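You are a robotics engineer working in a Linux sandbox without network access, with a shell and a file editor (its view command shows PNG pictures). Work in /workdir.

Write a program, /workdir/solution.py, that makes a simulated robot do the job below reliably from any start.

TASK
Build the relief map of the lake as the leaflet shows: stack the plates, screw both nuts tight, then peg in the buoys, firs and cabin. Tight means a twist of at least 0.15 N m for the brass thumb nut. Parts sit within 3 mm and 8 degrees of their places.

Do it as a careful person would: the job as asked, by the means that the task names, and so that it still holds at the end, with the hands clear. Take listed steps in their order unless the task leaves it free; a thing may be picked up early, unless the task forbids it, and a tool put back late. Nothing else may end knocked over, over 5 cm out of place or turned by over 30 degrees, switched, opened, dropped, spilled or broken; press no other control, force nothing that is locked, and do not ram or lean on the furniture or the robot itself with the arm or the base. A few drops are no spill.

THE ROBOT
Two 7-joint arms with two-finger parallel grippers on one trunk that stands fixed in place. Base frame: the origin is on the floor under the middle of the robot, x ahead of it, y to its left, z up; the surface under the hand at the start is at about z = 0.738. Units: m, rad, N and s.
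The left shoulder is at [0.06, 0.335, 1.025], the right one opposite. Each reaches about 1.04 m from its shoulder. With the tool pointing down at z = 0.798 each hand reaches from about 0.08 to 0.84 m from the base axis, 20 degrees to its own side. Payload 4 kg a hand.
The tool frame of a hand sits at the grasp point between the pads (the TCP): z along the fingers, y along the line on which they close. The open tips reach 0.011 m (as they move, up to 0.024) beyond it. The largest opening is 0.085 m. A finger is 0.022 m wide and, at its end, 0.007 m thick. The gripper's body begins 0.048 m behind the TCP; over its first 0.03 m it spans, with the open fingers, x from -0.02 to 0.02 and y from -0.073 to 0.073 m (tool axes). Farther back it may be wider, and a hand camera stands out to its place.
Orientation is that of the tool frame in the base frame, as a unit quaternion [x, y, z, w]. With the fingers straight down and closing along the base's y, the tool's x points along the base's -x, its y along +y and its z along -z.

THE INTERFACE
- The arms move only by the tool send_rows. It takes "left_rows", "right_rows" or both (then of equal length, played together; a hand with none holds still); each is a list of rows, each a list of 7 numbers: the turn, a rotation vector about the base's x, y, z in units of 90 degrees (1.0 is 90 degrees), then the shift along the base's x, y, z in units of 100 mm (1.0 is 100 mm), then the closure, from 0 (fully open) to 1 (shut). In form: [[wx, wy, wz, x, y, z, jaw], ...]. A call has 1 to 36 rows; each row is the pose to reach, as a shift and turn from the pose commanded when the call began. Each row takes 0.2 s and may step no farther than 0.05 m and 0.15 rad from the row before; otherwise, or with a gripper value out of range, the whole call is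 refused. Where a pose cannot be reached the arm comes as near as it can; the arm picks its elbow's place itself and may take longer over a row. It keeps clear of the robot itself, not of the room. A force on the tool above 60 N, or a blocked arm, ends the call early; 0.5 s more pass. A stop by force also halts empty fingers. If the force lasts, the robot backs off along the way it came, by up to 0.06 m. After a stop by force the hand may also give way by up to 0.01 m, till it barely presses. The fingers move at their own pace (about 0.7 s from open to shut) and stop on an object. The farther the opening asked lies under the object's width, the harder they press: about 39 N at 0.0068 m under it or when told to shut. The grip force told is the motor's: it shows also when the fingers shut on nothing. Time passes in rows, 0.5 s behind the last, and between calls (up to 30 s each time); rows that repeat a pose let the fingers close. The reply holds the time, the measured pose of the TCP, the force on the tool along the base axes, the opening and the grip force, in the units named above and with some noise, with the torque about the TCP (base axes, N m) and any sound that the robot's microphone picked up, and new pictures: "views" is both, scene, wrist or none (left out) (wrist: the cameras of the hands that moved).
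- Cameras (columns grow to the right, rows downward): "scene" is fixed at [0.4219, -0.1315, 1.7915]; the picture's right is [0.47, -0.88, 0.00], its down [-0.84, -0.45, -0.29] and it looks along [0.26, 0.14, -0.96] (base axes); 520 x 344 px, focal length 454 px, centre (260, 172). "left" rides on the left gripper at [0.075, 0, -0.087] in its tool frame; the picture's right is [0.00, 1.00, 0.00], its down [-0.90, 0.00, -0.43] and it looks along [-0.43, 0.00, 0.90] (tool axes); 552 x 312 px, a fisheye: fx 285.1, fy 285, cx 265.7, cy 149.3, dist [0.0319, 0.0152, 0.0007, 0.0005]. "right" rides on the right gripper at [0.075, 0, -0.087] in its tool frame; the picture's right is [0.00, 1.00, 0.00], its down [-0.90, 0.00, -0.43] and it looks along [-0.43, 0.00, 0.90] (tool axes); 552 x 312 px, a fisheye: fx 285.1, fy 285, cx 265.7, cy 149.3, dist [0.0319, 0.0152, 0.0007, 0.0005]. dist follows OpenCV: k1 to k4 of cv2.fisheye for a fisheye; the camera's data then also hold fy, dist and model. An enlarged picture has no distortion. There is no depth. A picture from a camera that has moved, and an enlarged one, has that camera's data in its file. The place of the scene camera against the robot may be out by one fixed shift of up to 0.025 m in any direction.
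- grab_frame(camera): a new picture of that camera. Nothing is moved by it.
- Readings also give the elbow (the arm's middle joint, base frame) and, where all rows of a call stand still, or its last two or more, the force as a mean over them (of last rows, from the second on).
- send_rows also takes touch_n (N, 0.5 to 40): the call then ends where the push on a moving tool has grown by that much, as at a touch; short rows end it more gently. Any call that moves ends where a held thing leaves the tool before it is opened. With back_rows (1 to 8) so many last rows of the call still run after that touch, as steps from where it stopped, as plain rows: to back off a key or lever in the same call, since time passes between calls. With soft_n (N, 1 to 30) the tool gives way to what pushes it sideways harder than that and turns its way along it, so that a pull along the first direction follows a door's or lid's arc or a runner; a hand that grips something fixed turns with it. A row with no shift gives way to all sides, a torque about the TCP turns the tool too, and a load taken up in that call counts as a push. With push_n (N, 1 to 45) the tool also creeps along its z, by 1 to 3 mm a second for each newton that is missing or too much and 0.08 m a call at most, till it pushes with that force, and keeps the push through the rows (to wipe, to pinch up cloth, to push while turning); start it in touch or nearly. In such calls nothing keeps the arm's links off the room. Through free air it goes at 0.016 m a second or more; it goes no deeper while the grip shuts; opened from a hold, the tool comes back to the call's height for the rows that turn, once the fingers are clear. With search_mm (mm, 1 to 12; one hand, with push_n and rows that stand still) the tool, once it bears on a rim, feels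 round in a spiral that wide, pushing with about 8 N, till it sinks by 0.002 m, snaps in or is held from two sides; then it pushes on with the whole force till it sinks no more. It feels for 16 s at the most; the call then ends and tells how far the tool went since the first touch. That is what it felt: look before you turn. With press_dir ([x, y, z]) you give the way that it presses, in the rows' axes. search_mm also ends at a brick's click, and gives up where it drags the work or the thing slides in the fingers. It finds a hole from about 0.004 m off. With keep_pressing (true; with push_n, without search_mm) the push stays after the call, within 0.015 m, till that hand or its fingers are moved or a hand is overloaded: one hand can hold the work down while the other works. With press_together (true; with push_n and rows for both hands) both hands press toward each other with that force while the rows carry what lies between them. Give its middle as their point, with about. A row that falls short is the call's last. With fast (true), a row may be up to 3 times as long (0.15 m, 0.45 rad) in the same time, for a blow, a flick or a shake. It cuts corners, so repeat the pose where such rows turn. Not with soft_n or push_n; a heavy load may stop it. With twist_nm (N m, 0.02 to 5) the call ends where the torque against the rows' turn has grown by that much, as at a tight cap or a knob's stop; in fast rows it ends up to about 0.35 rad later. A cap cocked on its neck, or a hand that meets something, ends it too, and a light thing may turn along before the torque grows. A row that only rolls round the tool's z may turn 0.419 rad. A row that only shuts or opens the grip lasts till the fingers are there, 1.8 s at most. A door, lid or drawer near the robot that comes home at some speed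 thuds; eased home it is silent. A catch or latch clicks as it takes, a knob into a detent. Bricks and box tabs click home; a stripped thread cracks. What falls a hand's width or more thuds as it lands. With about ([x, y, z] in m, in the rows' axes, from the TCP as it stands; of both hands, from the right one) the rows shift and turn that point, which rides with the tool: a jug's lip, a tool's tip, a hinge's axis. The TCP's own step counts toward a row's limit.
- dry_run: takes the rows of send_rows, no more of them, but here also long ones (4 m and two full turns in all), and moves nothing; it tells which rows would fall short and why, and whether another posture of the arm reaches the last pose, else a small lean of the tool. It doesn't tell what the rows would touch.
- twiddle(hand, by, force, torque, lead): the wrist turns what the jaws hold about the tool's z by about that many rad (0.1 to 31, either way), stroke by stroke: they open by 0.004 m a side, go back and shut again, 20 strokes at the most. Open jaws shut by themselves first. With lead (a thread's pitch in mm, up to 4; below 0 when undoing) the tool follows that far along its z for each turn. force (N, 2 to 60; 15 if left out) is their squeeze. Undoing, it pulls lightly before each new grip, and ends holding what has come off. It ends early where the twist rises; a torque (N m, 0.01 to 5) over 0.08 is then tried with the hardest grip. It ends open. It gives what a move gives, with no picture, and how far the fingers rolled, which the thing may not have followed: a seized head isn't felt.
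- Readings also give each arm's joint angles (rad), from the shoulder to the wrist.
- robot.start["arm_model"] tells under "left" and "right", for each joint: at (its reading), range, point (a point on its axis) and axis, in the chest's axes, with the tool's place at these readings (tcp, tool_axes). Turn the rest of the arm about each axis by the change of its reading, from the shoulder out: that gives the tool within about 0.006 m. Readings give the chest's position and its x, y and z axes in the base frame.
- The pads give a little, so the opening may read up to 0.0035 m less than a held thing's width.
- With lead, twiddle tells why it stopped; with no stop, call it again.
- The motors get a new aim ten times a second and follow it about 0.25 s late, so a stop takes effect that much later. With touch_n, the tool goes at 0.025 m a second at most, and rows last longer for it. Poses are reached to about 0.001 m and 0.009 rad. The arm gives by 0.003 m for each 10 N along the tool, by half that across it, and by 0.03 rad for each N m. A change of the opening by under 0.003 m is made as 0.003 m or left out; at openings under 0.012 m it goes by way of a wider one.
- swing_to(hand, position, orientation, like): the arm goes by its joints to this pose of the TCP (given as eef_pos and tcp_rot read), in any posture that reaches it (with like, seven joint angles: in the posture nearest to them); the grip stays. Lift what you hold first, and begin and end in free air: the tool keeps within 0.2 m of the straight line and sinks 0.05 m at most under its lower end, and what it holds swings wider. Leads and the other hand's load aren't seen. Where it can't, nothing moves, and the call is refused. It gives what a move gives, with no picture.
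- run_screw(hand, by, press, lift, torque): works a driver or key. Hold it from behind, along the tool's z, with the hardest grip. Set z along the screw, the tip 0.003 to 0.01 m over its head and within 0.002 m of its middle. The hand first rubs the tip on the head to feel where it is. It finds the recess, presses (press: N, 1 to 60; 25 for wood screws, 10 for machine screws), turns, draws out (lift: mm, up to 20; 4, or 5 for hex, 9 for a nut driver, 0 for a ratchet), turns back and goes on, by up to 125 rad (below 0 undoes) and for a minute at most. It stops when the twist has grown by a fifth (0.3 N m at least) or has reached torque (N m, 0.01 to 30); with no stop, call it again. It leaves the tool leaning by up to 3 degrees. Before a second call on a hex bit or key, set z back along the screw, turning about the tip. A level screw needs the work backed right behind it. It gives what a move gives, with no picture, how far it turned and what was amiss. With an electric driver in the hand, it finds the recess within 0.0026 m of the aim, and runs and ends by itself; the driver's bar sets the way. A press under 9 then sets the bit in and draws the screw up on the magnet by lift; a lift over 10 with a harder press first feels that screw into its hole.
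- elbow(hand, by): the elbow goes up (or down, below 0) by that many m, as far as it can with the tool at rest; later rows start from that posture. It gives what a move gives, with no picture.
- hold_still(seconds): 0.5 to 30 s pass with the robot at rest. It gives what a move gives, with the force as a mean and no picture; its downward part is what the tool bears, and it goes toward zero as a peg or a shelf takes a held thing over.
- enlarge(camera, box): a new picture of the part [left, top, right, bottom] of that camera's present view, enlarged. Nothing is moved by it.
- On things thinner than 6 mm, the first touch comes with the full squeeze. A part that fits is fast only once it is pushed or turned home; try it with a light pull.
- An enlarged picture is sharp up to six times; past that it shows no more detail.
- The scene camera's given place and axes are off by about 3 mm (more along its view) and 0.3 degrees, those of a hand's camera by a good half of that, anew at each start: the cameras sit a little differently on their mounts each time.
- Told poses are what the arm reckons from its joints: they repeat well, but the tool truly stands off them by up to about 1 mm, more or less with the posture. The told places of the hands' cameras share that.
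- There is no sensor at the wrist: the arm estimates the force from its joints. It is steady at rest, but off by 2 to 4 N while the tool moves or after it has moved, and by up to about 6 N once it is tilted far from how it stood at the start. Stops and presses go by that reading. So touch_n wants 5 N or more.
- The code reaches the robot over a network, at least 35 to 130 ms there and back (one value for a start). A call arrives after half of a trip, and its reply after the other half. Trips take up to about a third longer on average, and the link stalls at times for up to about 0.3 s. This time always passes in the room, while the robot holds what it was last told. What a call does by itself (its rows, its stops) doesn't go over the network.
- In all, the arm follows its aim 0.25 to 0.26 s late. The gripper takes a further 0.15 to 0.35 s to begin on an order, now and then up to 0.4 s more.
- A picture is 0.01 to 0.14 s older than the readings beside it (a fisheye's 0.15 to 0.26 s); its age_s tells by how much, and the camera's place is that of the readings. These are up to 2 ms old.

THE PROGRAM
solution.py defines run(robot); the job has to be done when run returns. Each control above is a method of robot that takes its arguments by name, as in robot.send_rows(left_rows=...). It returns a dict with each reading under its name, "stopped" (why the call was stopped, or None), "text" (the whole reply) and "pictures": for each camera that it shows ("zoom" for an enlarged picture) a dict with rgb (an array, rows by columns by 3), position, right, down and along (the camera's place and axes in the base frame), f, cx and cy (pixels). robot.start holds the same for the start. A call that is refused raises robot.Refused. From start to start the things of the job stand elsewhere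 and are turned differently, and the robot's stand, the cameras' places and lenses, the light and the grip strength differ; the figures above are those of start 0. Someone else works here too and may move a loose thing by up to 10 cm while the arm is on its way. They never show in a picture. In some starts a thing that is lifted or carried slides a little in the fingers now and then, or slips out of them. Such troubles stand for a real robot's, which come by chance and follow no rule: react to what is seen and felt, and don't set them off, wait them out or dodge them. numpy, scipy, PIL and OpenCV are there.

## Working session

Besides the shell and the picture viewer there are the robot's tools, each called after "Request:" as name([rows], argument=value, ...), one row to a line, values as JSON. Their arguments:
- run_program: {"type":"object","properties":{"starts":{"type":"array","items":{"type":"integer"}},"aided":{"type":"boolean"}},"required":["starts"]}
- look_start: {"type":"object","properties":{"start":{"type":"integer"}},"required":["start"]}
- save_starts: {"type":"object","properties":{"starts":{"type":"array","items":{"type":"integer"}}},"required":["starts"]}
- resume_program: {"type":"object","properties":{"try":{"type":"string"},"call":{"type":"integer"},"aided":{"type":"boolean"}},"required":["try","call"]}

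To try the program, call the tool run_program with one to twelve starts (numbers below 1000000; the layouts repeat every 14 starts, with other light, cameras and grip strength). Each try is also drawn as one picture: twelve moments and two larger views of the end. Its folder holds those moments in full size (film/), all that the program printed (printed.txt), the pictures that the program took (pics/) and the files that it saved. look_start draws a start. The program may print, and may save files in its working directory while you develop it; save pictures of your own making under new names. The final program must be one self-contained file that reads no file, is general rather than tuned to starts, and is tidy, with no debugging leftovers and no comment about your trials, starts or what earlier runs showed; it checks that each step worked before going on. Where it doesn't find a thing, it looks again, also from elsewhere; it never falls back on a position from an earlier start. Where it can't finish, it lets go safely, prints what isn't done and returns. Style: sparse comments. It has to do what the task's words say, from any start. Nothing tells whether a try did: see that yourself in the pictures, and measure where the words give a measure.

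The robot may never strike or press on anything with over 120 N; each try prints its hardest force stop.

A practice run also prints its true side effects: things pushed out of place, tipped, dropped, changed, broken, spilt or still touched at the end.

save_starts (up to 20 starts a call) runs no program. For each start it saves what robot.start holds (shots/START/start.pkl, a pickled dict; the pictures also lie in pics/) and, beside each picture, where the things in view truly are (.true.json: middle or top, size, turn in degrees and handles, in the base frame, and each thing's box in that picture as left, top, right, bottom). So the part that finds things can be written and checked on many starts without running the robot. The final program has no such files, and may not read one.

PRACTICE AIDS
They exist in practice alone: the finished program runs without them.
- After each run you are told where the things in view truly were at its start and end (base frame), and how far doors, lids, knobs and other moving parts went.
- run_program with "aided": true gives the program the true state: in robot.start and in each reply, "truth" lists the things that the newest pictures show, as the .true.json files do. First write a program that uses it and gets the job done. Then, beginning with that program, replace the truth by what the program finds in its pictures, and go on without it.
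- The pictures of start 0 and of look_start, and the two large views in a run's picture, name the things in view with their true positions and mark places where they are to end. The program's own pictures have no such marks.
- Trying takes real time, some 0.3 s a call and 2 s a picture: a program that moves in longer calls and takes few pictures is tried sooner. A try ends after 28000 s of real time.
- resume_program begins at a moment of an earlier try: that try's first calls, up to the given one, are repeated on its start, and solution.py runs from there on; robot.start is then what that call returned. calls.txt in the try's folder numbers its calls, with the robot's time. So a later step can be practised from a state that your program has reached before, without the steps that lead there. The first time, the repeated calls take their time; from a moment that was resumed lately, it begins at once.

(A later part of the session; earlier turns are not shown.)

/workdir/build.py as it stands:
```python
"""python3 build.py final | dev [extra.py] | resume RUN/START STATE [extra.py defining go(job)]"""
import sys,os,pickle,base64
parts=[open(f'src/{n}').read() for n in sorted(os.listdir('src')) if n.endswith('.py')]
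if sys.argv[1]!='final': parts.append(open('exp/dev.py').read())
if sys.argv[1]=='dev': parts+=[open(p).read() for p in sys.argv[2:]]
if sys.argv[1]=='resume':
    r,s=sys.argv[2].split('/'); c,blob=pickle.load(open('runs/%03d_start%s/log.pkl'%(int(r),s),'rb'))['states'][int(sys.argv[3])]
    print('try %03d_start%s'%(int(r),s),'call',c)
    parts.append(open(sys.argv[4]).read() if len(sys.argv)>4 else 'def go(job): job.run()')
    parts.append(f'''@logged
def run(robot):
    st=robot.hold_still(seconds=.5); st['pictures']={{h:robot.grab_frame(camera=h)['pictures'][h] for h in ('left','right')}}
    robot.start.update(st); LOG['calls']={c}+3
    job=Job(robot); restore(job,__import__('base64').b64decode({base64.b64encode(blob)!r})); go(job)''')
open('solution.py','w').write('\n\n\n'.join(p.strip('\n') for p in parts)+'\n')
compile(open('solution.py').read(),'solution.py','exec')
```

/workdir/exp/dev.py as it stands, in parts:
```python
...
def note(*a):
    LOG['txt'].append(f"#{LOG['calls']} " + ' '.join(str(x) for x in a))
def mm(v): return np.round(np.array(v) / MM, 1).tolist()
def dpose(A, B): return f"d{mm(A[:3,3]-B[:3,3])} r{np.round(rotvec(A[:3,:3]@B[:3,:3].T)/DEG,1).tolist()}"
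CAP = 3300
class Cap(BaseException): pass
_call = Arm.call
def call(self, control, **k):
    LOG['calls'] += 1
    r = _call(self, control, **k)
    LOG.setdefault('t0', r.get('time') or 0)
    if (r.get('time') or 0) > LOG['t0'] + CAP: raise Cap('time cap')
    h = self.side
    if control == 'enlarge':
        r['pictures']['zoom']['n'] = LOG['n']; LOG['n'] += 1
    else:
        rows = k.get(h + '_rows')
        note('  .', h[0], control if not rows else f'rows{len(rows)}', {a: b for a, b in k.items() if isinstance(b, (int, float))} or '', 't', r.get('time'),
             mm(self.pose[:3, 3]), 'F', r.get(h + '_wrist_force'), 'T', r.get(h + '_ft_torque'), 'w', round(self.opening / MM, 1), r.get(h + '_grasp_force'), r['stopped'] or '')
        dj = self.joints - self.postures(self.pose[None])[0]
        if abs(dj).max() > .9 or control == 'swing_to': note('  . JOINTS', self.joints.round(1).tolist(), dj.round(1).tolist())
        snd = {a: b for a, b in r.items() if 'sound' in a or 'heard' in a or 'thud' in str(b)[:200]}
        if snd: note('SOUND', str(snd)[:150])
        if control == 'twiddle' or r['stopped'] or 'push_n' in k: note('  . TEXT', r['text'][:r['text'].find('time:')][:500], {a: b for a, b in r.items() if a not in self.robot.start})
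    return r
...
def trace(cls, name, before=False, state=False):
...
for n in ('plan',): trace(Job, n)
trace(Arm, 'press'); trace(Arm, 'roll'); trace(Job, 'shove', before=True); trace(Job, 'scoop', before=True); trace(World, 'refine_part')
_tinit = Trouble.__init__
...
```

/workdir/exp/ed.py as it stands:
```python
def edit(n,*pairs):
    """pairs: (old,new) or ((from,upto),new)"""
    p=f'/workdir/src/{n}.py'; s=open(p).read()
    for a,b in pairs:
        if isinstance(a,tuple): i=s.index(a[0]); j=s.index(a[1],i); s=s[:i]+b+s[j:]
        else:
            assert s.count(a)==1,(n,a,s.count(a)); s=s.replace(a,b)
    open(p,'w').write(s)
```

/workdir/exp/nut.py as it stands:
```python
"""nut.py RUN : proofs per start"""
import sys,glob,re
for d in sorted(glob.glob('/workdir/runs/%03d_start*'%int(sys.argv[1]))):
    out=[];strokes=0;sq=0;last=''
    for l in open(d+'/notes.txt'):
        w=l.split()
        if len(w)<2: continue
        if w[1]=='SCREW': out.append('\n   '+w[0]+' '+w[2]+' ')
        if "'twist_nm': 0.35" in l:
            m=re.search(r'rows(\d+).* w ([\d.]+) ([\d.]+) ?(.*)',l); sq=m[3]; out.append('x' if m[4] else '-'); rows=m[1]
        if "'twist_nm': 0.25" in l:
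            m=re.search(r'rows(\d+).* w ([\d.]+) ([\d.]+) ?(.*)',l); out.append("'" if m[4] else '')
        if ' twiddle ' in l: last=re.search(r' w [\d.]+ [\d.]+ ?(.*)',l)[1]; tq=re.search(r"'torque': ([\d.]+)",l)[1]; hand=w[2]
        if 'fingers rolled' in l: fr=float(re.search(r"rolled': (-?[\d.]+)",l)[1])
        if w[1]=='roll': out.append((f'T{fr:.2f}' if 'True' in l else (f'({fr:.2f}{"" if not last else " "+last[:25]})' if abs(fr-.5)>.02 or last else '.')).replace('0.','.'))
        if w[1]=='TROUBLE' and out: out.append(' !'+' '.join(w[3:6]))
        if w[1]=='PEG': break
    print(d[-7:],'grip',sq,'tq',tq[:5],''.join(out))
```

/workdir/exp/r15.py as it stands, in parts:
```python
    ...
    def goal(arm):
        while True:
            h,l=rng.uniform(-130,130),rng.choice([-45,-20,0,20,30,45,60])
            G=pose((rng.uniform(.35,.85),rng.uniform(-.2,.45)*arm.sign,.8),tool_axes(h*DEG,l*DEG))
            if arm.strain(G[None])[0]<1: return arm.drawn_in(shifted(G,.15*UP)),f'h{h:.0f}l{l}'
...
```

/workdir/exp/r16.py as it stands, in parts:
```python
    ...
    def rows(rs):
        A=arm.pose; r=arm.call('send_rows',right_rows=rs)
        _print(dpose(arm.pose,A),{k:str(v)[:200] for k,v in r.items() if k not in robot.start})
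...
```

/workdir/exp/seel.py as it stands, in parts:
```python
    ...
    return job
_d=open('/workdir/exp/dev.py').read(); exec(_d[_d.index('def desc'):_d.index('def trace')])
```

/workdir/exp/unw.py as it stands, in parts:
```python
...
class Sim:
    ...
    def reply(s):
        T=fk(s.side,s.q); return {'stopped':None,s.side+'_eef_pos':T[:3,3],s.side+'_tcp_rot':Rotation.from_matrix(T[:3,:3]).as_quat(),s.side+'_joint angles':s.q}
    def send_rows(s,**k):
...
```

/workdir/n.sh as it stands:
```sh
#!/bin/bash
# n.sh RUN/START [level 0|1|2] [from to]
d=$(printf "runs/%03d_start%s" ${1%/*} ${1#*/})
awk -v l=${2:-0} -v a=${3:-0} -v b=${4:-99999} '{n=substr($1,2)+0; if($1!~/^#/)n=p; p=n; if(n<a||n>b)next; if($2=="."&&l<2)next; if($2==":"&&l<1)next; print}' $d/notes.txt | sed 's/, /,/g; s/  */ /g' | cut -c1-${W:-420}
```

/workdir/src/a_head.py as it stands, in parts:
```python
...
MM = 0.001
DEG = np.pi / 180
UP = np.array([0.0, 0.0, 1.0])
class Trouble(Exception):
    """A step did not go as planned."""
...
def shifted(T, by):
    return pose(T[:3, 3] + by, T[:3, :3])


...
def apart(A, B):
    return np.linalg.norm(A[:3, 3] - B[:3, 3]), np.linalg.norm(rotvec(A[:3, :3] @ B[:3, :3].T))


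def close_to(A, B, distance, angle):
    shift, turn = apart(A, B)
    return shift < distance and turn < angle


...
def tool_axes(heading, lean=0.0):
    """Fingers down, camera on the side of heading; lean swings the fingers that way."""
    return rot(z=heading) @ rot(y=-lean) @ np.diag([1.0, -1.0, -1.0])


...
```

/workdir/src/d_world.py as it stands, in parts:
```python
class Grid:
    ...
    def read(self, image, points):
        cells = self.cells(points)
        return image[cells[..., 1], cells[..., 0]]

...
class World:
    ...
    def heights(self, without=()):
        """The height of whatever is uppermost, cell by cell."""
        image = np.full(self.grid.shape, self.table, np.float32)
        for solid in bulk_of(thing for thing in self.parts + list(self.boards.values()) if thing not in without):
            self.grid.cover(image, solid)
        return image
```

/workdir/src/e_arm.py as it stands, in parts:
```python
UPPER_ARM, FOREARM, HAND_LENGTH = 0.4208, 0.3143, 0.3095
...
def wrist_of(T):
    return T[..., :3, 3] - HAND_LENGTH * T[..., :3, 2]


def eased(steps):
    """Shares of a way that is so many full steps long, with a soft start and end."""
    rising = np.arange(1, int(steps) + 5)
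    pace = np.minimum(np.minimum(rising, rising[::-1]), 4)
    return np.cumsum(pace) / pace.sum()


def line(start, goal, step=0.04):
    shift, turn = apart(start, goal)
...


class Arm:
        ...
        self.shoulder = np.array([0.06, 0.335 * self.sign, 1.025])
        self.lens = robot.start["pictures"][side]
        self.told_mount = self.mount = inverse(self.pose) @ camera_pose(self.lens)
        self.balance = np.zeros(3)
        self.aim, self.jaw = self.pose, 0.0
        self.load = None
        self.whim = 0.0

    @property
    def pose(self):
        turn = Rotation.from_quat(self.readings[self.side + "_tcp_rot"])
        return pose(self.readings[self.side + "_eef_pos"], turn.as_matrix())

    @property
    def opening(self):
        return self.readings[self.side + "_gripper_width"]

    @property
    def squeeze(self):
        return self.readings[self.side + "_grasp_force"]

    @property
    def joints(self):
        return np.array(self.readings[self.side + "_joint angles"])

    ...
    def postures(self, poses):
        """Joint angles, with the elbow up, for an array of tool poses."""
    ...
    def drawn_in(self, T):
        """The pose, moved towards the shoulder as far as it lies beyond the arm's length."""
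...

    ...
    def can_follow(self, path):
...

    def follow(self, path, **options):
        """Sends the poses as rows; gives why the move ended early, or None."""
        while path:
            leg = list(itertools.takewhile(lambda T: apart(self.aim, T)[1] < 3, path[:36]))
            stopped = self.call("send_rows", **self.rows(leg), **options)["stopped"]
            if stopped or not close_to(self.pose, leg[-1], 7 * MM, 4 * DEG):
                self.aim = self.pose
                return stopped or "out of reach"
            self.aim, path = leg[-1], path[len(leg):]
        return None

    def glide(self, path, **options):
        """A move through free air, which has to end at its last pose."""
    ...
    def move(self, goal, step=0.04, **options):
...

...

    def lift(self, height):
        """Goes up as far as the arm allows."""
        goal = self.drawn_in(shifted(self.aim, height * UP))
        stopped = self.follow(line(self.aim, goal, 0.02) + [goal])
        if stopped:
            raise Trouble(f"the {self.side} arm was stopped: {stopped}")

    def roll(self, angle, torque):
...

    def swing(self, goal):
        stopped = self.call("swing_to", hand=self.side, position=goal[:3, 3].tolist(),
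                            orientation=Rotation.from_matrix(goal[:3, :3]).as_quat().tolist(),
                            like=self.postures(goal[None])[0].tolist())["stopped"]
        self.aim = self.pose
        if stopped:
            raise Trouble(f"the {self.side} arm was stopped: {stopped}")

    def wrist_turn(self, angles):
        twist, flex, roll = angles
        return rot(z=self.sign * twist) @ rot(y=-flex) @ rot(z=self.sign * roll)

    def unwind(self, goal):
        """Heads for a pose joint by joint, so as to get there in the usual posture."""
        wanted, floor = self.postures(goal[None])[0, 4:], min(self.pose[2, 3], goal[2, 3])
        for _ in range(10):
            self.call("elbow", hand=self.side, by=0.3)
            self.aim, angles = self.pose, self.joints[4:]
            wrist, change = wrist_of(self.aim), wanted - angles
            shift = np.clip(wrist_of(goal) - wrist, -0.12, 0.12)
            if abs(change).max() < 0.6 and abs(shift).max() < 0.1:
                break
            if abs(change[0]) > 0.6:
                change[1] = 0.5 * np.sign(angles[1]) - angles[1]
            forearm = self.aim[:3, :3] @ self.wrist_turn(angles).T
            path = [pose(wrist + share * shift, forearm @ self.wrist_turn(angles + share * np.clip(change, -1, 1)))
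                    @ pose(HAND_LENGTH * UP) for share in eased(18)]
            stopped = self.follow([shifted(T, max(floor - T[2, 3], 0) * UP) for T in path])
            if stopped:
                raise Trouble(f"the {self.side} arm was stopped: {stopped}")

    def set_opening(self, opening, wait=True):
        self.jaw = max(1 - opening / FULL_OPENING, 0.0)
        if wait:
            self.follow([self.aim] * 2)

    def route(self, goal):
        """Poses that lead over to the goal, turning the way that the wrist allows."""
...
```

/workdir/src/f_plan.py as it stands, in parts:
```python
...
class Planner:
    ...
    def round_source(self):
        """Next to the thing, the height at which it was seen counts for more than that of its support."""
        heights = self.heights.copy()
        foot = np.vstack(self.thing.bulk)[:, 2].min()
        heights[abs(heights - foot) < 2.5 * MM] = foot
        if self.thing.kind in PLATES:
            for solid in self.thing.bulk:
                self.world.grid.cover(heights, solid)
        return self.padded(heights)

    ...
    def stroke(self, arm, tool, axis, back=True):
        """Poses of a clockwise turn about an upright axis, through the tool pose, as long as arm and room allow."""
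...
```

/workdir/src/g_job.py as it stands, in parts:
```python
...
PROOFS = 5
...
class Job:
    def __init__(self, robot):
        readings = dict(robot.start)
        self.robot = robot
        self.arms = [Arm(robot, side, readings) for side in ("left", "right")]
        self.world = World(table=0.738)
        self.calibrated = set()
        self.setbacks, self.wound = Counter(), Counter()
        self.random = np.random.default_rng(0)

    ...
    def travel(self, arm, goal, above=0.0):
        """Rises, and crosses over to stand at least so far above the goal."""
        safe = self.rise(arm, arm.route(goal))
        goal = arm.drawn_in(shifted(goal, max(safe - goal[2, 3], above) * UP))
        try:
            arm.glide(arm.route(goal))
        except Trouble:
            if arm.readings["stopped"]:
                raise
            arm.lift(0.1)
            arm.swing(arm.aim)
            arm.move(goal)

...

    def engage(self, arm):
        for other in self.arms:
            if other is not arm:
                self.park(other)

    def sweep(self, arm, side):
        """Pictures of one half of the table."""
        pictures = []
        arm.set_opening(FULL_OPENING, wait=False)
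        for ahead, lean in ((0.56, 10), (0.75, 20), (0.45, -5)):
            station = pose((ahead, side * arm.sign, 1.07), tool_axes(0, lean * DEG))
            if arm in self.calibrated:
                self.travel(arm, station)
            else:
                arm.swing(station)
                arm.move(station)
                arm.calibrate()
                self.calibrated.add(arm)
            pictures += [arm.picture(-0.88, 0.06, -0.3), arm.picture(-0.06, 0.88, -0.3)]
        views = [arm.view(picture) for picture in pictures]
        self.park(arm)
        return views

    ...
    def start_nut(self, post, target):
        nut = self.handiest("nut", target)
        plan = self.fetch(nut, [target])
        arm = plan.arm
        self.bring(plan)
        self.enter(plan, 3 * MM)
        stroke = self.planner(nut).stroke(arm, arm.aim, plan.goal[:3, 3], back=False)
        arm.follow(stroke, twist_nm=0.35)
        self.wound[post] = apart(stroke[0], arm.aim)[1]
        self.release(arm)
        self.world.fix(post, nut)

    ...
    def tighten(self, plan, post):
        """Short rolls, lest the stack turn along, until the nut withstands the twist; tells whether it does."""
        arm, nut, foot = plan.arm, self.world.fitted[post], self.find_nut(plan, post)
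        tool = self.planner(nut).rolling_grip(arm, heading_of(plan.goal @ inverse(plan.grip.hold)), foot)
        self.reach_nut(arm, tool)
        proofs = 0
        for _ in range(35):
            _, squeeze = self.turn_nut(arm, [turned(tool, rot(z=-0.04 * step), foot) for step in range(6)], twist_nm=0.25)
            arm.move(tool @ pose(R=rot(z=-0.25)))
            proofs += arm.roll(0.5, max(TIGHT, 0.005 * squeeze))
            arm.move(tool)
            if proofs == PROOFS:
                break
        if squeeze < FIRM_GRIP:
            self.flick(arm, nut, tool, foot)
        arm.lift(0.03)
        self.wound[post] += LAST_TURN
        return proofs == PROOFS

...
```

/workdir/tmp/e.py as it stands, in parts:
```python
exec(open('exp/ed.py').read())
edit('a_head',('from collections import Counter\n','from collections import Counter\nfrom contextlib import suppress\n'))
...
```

Request:
run_program(starts=[0])

```text
start 0: the program ran to its end; ended at 23 s after 5 calls; force stops 0; side effects: none; picture: runs/039_start0/film.png
truly, at the start (base frame, m): purple contour plate middle [0.766, 0.263, 0.741], turned -93.0 degrees; blue contour plate middle [0.593, -0.233, 0.741], turned -89.0 degrees; teal contour plate middle [0.529, 0.28, 0.741], turned -78.0 degrees; green contour plate middle [0.766, -0.238, 0.741], turned -91.0 degrees; red buoy peg middle [0.827, 0.2, 0.763], turned 18.0 degrees; red buoy peg middle [0.534, -0.228, 0.763], turned 159.0 degrees; yellow buoy peg middle [0.741, -0.25, 0.755], turned -12.0 degrees; yellow buoy peg middle [0.587, -0.306, 0.763], turned 55.0 degrees; white buoy peg middle [0.646, 0.104, 0.755], turned 138.0 degrees; white buoy peg middle [0.608, 0.026, 0.743], turned -106.0 degrees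; little fir middle [0.57, 0.324, 0.765], turned -88.0 degrees; little fir middle [0.499, -0.107, 0.757], turned -160.0 degrees; little fir middle [0.674, -0.106, 0.757], turned -1.0 degrees; little cabin middle [0.459, -0.152, 0.751], turned 30.0 degrees; brass thumb nut middle [0.712, -0.397, 0.744], turned -166.0 degrees; brass thumb nut middle [0.642, -0.39, 0.744], turned 160.0 degrees
truly, at the end (base frame, m): purple contour plate middle [0.766, 0.263, 0.741], turned -93.0 degrees; blue contour plate middle [0.593, -0.233, 0.741], turned -89.0 degrees; teal contour plate middle [0.529, 0.28, 0.741], turned -78.0 degrees; green contour plate middle [0.766, -0.238, 0.741], turned -91.0 degrees; red buoy peg middle [0.827, 0.2, 0.763], turned 18.0 degrees; red buoy peg middle [0.534, -0.228, 0.763], turned 159.0 degrees; yellow buoy peg middle [0.741, -0.25, 0.755], turned -12.0 degrees; yellow buoy peg middle [0.587, -0.306, 0.763], turned 55.0 degrees; white buoy peg middle [0.646, 0.104, 0.755], turned 138.0 degrees; white buoy peg middle [0.608, 0.026, 0.743], turned -106.0 degrees; little fir middle [0.57, 0.324, 0.765], turned -88.0 degrees; little fir middle [0.499, -0.107, 0.757], turned -160.0 degrees; little fir middle [0.674, -0.106, 0.757], turned -1.0 degrees; little cabin middle [0.459, -0.152, 0.751], turned 30.0 degrees; brass thumb nut middle [0.712, -0.397, 0.744], turned -166.0 degrees; brass thumb nut middle [0.642, -0.39, 0.744], turned 160.0 degrees
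d[64.2, -0.1, 0.1] r[0.1, -0.3, -0.1] {'right hand out of reach, approached as far as the arm can': 'row 3 (row 3: joint 4 at its end (1 is at the shoulder); short by 0.025 m and 0.0 rad)', "right joints allow a turn about the tool's z of": '[2.967, -2.967]'}
d[-240.1, 0.0, -0.2] r[0.3, 0.2, 41.7] {"right joints allow a turn about the tool's z of": '[4.014, -3.316]'}
```

```bash
cd /workdir && python3 - <<'E'
exec(open('exp/ed.py').read())
edit('e_arm',('''            stopped = self.call("send_rows", **self.rows(leg), **options)["stopped"]
            if stopped or not close_to(self.pose, leg[-1], 7 * MM, 4 * DEG):
                self.aim = self.pose
                return stopped or "out of reach"
''','''            reply = self.call("send_rows", **self.rows(leg), **options)
            if reply["stopped"] or "out of reach" in reply["text"] or not close_to(self.pose, leg[-1], 0.015, 8 * DEG):
                self.aim = self.pose
                return reply["stopped"] or "out of reach"
'''),
('''        stopped = self.follow(line(self.aim, goal, 0.02) + [goal])
        if stopped:
            raise Trouble(f"the {self.side} arm was stopped: {stopped}")
''','''        self.follow(line(self.aim, goal, 0.02) + [goal])
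        self.check_free()
'''),
('''    def lift(self, height):''','''    def check_free(self):
        if self.readings["stopped"]:
            raise Trouble(f"the {self.side} arm was stopped: {self.readings['stopped']}")

    def lift(self, height):'''),
(('''    def swing(self''','''    def wrist_turn'''),'''    def swing(self, goal):
        self.call("swing_to", hand=self.side, position=goal[:3, 3].tolist(), like=self.postures(goal[None])[0].tolist(),
                  orientation=Rotation.from_matrix(goal[:3, :3]).as_quat().tolist())
        self.aim = self.pose
        self.check_free()
        self.move(goal)

'''),
(('''    def unwind(self''','''    def set_opening'''),'''    def unwind(self, goal):
        """Heads for a pose by the wrist's joints, so as to get there in the usual posture."""
        wanted, floor = self.postures(goal[None])[0, 4:], min(self.aim[2, 3], goal[2, 3])
        for _ in range(14):
            self.call("elbow", hand=self.side, by=0.3)
            self.aim, angles = self.pose, self.joints[4:]
            wrist, change = wrist_of(self.aim), wanted - angles
            shift = np.clip(wrist_of(goal) - wrist, -0.12, 0.12)
            if abs(change).max() < 0.6 and abs(shift).max() < 0.1:
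                return self.move(goal)
            if abs(change[0]) > 0.6:
                change[1] = 0.5 * np.sign(angles[1]) - angles[1]
            forearm = self.aim[:3, :3] @ self.wrist_turn(angles).T
            path = [pose(wrist + share * shift, forearm @ self.wrist_turn(angles + share * np.clip(change, -1, 1)))
                    @ pose(HAND_LENGTH * UP) for share in eased(18)]
            self.follow([shifted(T, max(floor - T[2, 3], 0) * UP) for T in path])
            self.check_free()
        raise Trouble(f"the {self.side} wrist does not come round")

'''),
('''    def call(self, control''','''    @property
    def contorted(self):
        """Whether the elbow hangs to one side, or the wrist is bent the wrong way round."""
        twist, flex = self.postures(self.pose[None])[0, 4:6]
        return abs(self.joints[2]) > 1.4 or self.joints[5] * flex * np.cos(twist) < -0.3

    def call(self, control'''))
edit('g_job',(('''        try:
            arm.glide(arm.route(goal))''','''    def engage'''),'''        route = arm.route(goal)
        if arm.can_follow(route):
            arm.glide(route)
            if not arm.contorted:
                return
        arm.lift(0.1)
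        arm.unwind(arm.drawn_in(shifted(goal, 0.1 * UP)))
        arm.move(goal)

    def park(self, arm):
        rest = pose((0.47, 0.46 * arm.sign, 1.03), tool_axes(0))
        if not close_to(arm.aim, rest, 0.01, 3 * DEG):
            self.travel(arm, rest)

'''),('''                arm.swing(station)
                arm.move(station)
''','''                arm.swing(station)
'''))
s=open('exp/dev.py').read()
s=s.replace("    if control == 'enlarge':\n","    if control == 'dry_run':\n        if 'every row' not in r['text']: note('DRY', h, mm(self.pose[:3,3]), self.joints.round(1).tolist(), r['text'][:300])\n    elif control == 'enlarge':\n")
s=s.replace("trace(Arm, 'press');","trace(Arm, 'unwind', before=True); trace(Arm, 'press');").replace("CAP = 3300","CAP = 5000")
open('exp/dev.py','w').write(s)
E
cat t.sh; grep -c "" runs/026_start55/calls.txt; ./n.sh 34/76 1 120 175 | cut -c1-260 | grep -v "press\|fit" | head -20
```

```text
#!/bin/bash
# t.sh RUN : troubles of each start, in short
for d in $(printf "runs/%03d_start*" $1); do echo "== ${d##*_}: $(awk '$2~/^(STACK|SCREW|PEG)$/{s=tolower($2) $3 $4} $2~/^(TROUBLE|CRASH|SOUND|SHOVE)$/{n=$1;$1="";if($2=="TROUBLE")$2=""; if(s!=o)printf "[%s] ",s; o=s; printf "%s%s; ",n,($0==l?"\"":substr($0,1,70)); l=$0}' $d/notes.txt | sed 's/ the / /g; s/  */ /g')"; done
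1208
#121 : state 5
#121 plan teal@[556,382,744] () = [left c0.9 g0.2 w27 h-87 l0 -> base [656,116] h-88 l-0] 0s
#129 TAKE teal@[556,382,743] [left c0.9 g0.2 w27 h-87 l-0 -> base [656,116] h-88 l-0]
#149 : state 6
#149 STACK green
#149 plan green@[735,-117,740] () = 1s
#149 plan green@[735,-117,740] () (white@[662,419,743],white@[709,-293,743],cabin@[420,90,743],red@[528,79,751],red@[766,257,743],yellow@[740,6,743],yellow@[393,254,743],fir@[623,-245,743],fir@[820,32,743],fir@[473,-202,755]tilt105,nut@[845,-177,743],nut@[712,
#149 SHOVE green@[735,-117,740]
#149 TROUBLE there is no way to get at the green plate
#149 : at run:2088 stack:1908 fetch:1780 dislodge:1773 shove:1743 size_up:1739 Trouble('there is no way to get at the green plate')
#149 RECOVER
#151 : state 7
#171 survey = () 6s
#171 : state 8
#171 world 0.7428 purple@[712,129,757] blue@[711,129,765] teal@[711,129,773] green@[735,-116,741] base@[711,128,745] rack@[547,122,743] leaflet@[877,92,744] white@[662,419,743] white@[709,-293,743] cabin@[420,91,743] red@[528,80,750] red@[765,257,743] yellow@[
#171 STACK green
#171 plan green@[735,-116,741] () = [right c2.3 g0.7 w13 h93 l-4 -> table [357,-67] h90 l-5] 0s
#175 TAKE green@[735,-117,743] [right c0.7 g0.2 w13 h93 l0 -> table [357,-67] h90 l0]
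```

```bash
cd /workdir && python3 - <<'E'
exec(open('exp/ed.py').read())
edit('f_plan',('''        heights[abs(heights - foot) < 2.5 * MM] = foot
''','''        heights[(heights > foot - 2.5 * MM) & (heights < max(foot, self.world.table) + 2.5 * MM)] = foot
'''))
E
sed -i 's/(TROUBLE|CRASH|SOUND|SHOVE)/(TROUBLE|CRASH|SOUND|SHOVE|UNWIND)/' t.sh; sed -i "s/'stopped':None,s.side/'stopped':None,'text':'',s.side/" exp/unw.py; python3 exp/unw.py | cut -c1-400; echo; ./n.sh 34/75 1 880 1080 | grep -E "roll|TROUBLE|SCREW|refine_seated|PEG" | cut -c1-110 | awk '/roll/{printf "%s ",substr($6,1,1);next}{print}'; python3 build.py dev
```

```text
0 h60l30 sink0.00 x0.96 0.1 | 1 h-49l60 sink0.00 x0.70 0.0 | 2 h-116l20 sink0.00 x1.03 0.0 | 3 h-108l-20 sink0.00 x1.03 0.0 | 4 h28l20 sink0.00 x0.70 0.0 | 5 h-118l-45 sink0.00 x1.05 0.1 | 6 h10l20 sink0.00 x0.72 0.1 | 0 h33l30 sink0.00 x0.91 0.2 | 1 h-45l-20 sink0.00 x0.86 0.1 | 2 h96l60 sink0.00 x0.96 0.0 | 3 h3l-20 sink0.00 x0.83 0.0 | 4 h3l60 sink0.00 x0.68 0.1 | 5 h-65l60 sink0.00 x0.53 0.0 |

F F F T F F F T F F F #982 : fit 637 refine_seated nut [191,192] q0.96 d[-0.3,-0.1,0.0] r[0.0,-0.0,0.3]
#982 TROUBLE the nut is not tight
#1004 SCREW (85,55)
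#1008 : fit 760 refine_seated nut [205,206] q1.00 d[-0.4,-0.1,-0.1] r[-0.0,-0.0,1.1]
F F F F F F F F F F 
```

```bash
cd /workdir && python3 exp/nut.py 34 | cut -c1-220; grep -E " roll |SCREW|TROUBLE" runs/034_start75/notes.txt | awk '/roll/{printf "%s",substr($6,1,1);next}{printf " [%s %s] ",$1,$2}'; echo; awk '{n=substr($1,2)+0} n>=925 && n<=946' runs/034_start75/notes.txt | cut -c1-330 | grep -v JOINTS | sed "s/\"[a-z]* joints allow[^]]*\]//" | head -32
```

```text
start74 grip 34.9 tq 0.178 
   #279 (-85,-55)  !nut has moved
   #310 (-85,-55) ------------....T.04'.T.04T.04'T.04'T.04
   #465 (85,55)  !left arm was
   #497 (85,55)  !nut gap
   #536 (85,55) --xx----------x......'T.00'T.00'T.02T.00'T.04
start75 grip 22.8 tq 0.152 
   #270 (-85,-55) ------------.....T.28...T.26.T.30...T.49.T.30
   #503 (85,55)  !nut lake
   #544 (85,55)  !was no good
   #581 (85,55)  !nut has moved
   #617 (85,55) ---------------......T.19T.30...................T.04...T.04... !nut is not
   #1004 (85,55) ................T.00..T.04.....T.02...T.04T.04
start76 grip 29.0 tq 0.152 
   #218 (-85,-55) - !left hand did-----------....T.04'T.19T.16'T.04T.02
   #390 (85,55) -------x-------......T.30T.28T.04...'.'.T.04T.00
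start77 grip 39.1 tq 0.192 
   #231 (-85,-55) ------------'.'..'...T.14'T.21'T.17'T.04'T.23
   #395 (85,55) -------x-----------..'.....T.19T.04T.04T.23'T.04
start78 grip 40.6 tq 0.201 
   #209 (-85,-55) ------------.....T.04'T.14T.04'T.02'T.04
   #365 (85,55)  !nut lake
   #406 (85,55)  !was no good
   #446 (85,55) - !nut is not
   #518 (85,55) - !nut is not
   #593 (85,55)  !nut part is
   #619 (85,55)  !was no good
   #655 (85,55)  !nut has moved
   #690 (85,55) ---------------......T.04T.04'T.19'T.04'T.02
start79 grip 43.3 tq 0.216 
   #283 (-85,-55) x-----------.....T.30T.04T.02T.02..T.00
   #453 (85,55) x------x--------......T.19'.T.04T.04T.28'T.30
start80 grip 24.6 tq 0.152 
   #267 (-85,-55) ---x--------x-..'..'..'.T.02.T.00...T.00'T.04'.'.T.04
   #508 (85,55)  !nut gap
   #549 (85,55) ---------x------....'...'T.04'T.04.T.23T.14T.04
start81 grip 22.1 tq 0.152 
   #247 (-85,-55) ------------.........T.04.T.04.T.04.T.04'.'.T.04
   #487 (85,55)  !nut lake
   #529 (85,55)  !was no good
   #566 (85,55)  !nut has slipped
   #608 (85,55)  !nut does not
   #693 (85,55) -x-----------x--...'...T.19T.30'T.30..T.04T.19
start82 grip 42.4 tq 0.214 
   #222 (-85,-55) ---x--------'.'......T.17'T.02'T.04'T.04'T.14
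   #391 (85,55) --x---x--x----x-.'...'....T.02'T.02T.04T.04'T.02
start83 grip 36.6 tq 0.183 
   #224 (-85,-55) ------------.....T.02'T.17'T.17T.19'T.02
   #380 (85,55)  !nut gap
   #421 (85,55)  !was no good
   #464 (85,55)  !left hand did !fingers missed the
   #522 (85,55) ------------------.......T.04'T.02'T.04T.02T.02
 [#270 SCREW] FFFFFTFFFTFTFFFTFT [#503 SCREW]  [#522 TROUBLE]  [#544 SCREW]  [#559 TROUBLE]  [#581 SCREW]  [#594 TROUBLE]  [#617 SCREW] FFFFFFTTFFFFFFFFFFFFFFFFFFFTFFFTFFF [#982 TROUBLE]  [#1004 SCREW] FFFFFFFFFFFFFFFFTFFTFFFFFTFFFTT
#925   . l rows9  t 2319.2 [766.8, 7.3, 807.2] F [1.9, -1.1, 1.5] T [0.12, 0.21, 0.14] w 28.8 0.1 
#926   . l rows8  t 2321.3 [767.0, 7.3, 806.9] F [1.1, 0.4, 0.4] T [-0.08, 0.03, 0.05] w 28.8 0.1 
#927   . l twiddle {'by': 0.5, 'force': 60, 'torque': 0.152} t 2335.1 [766.8, 7.4, 806.8] F [1.6, 1.0, 1.6] T [-0.16, 0.23, 0.13] w 31.6 0.0 
#927   . TEXT  {'left_mean force': [1.49, 0.97, 1.62], 'right_mean force': [-0.12, 1.73, 1.67], 'fingers rolled': 0.506, 'strokes': 2}
#927  roll 0.5000 0.1520 = False 0s
#928   . l rows8  t 2337.2 [766.6, 7.5, 806.5] F [2.1, -0.1, 0.7] T [0.01, 0.22, 0.16] w 28.8 0.1 
#929   . l rows2  t 2338.7 [766.6, 7.5, 806.6] F [2.4, -0.2, 0.7] T [0.0, 0.27, 0.13] w 20.8 23.2 
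#930   . l rows6 {'twist_nm': 0.25} t 2340.5 [767.3, 8.0, 806.6] F [1.4, 0.2, 0.5] T [-0.03, 0.26, 0.16] w 20.8 22.5 
#931   . l rows2  t 2342.0 [767.4, 8.1, 806.5] F [1.5, -0.2, -0.1] T [0.01, 0.21, 0.12] w 28.8 0.1 
#932   . l rows9  t 2344.4 [766.6, 7.2, 806.6] F [2.2, 0.9, -1.1] T [-0.17, 0.3, 0.04] w 28.8 0.1 
#933   . l rows8  t 2346.5 [766.6, 7.2, 806.9] F [1.6, -0.9, 0.2] T [0.11, 0.24, 0.12] w 28.8 0.1 
#934   . l twiddle {'by': 0.5, 'force': 60, 'torque': 0.152} t 2359.3 [766.7, 7.2, 806.9] F [2.2, -0.2, 0.2] T [-0.04, 0.34, 0.01] w 32.0 0.1 the twist at the wrist rose to the torque asked for
#934   . TEXT  {'left_mean force': [2.22, -0.16, 0.32], 'right_mean force': [-0.07, 1.69, 1.69], 'fingers rolled': 0.035, 'strokes': 2}
#934  roll 0.5000 0.1520 = True 0s
#935   . l rows8  t 2361.5 [766.6, 7.1, 806.5] F [1.1, -0.3, -0.3] T [0.06, 0.14, 0.14] w 29.2 0.1 
#936   . l rows2  t 2363.0 [766.8, 7.3, 806.5] F [2.5, 0.0, 0.3] T [0.17, 0.21, 0.1] w 20.8 22.9 
#937   . l rows6 {'twist_nm': 0.25} t 2365.2 [767.5, 8.2, 806.5] F [3.1, -1.2, 0.0] T [-0.05, -0.03, 0.13] w 20.8 23.1 
#938   . l rows2  t 2366.3 [767.5, 8.1, 806.6] F [0.8, -0.4, 0.1] T [0.0, -0.04, 0.2] w 28.8 0.1 
#939   . l rows9  t 2368.6 [766.7, 7.6, 806.6] F [1.2, -0.8, 0.4] T [0.09, 0.15, 0.03] w 28.8 0.0 
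#940   . l rows8  t 2370.8 [766.4, 7.1, 806.6] F [1.1, 0.8, 0.6] T [-0.08, 0.19, 0.06] w 28.8 0.0 
#941   . l twiddle {'by': 0.5, 'force': 60, 'torque': 0.152} t 2376.8 [767.1, 7.4, 806.5] F [1.1, 0.1, 0.5] T [-0.1, 0.15, 0.11] w 31.6 0.2 
#941   . TEXT  {'left_mean force': [0.92, 0.25, 0.9], 'right_mean force': [-0.15, 0.9, 0.79], 'fingers rolled': 0.506, 'strokes': 1}
#941  roll 0.5000 0.1520 = False 0s
#942   . l rows8  t 2379.0 [766.5, 7.5, 807.5] F [0.7, 0.3, 1.2] T [0.03, 0.1, 0.14] w 28.8 0.1 
#943   . l rows2  t 2380.3 [766.5, 7.5, 807.5] F [1.1, 0.4, 1.5] T [-0.05, 0.21, 0.12] w 20.8 22.9 
#944   . l rows6 {'twist_nm': 0.25} t 2382.1 [767.0, 8.7, 807.1] F [2.3, -1.0, -0.3] T [-0.07, 0.09, 0.05] w 20.8 22.7 
#945   . l rows2  t 2383.2 [767.0, 8.7, 807.1] F [1.3, -0.6, -0.2] T [-0.03, 0.15, 0.06] w 28.8 0.0 
#946   . l rows9  t 2385.5 [766.5, 7.8, 806.3] F [1.2, -0.1, 0.6] T [0.0, 0.16, 0.18] w 28.8 0.0 
```

```bash
cd /workdir && python3 - <<'E'
exec(open('exp/ed.py').read())
edit('g_job',('''self.setbacks, self.wound = Counter(), Counter()''','''self.setbacks, self.wound, self.proofs = Counter(), Counter(), Counter()'''),
('''        proofs = 0
''',''),('''            proofs += arm.roll''','''            self.proofs[post] += arm.roll'''),('''            if proofs == PROOFS:''','''            if self.proofs[post] >= PROOFS:'''),
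('''        return proofs == PROOFS''','''        return self.proofs[post] >= PROOFS'''),
('''        self.wound[post] = apart(stroke[0], arm.aim)[1]''','''        self.wound[post], self.proofs[post] = apart(stroke[0], arm.aim)[1], 0'''))
E
python3 build.py dev; cp -r src src_run40
```

```text
(no output)
```

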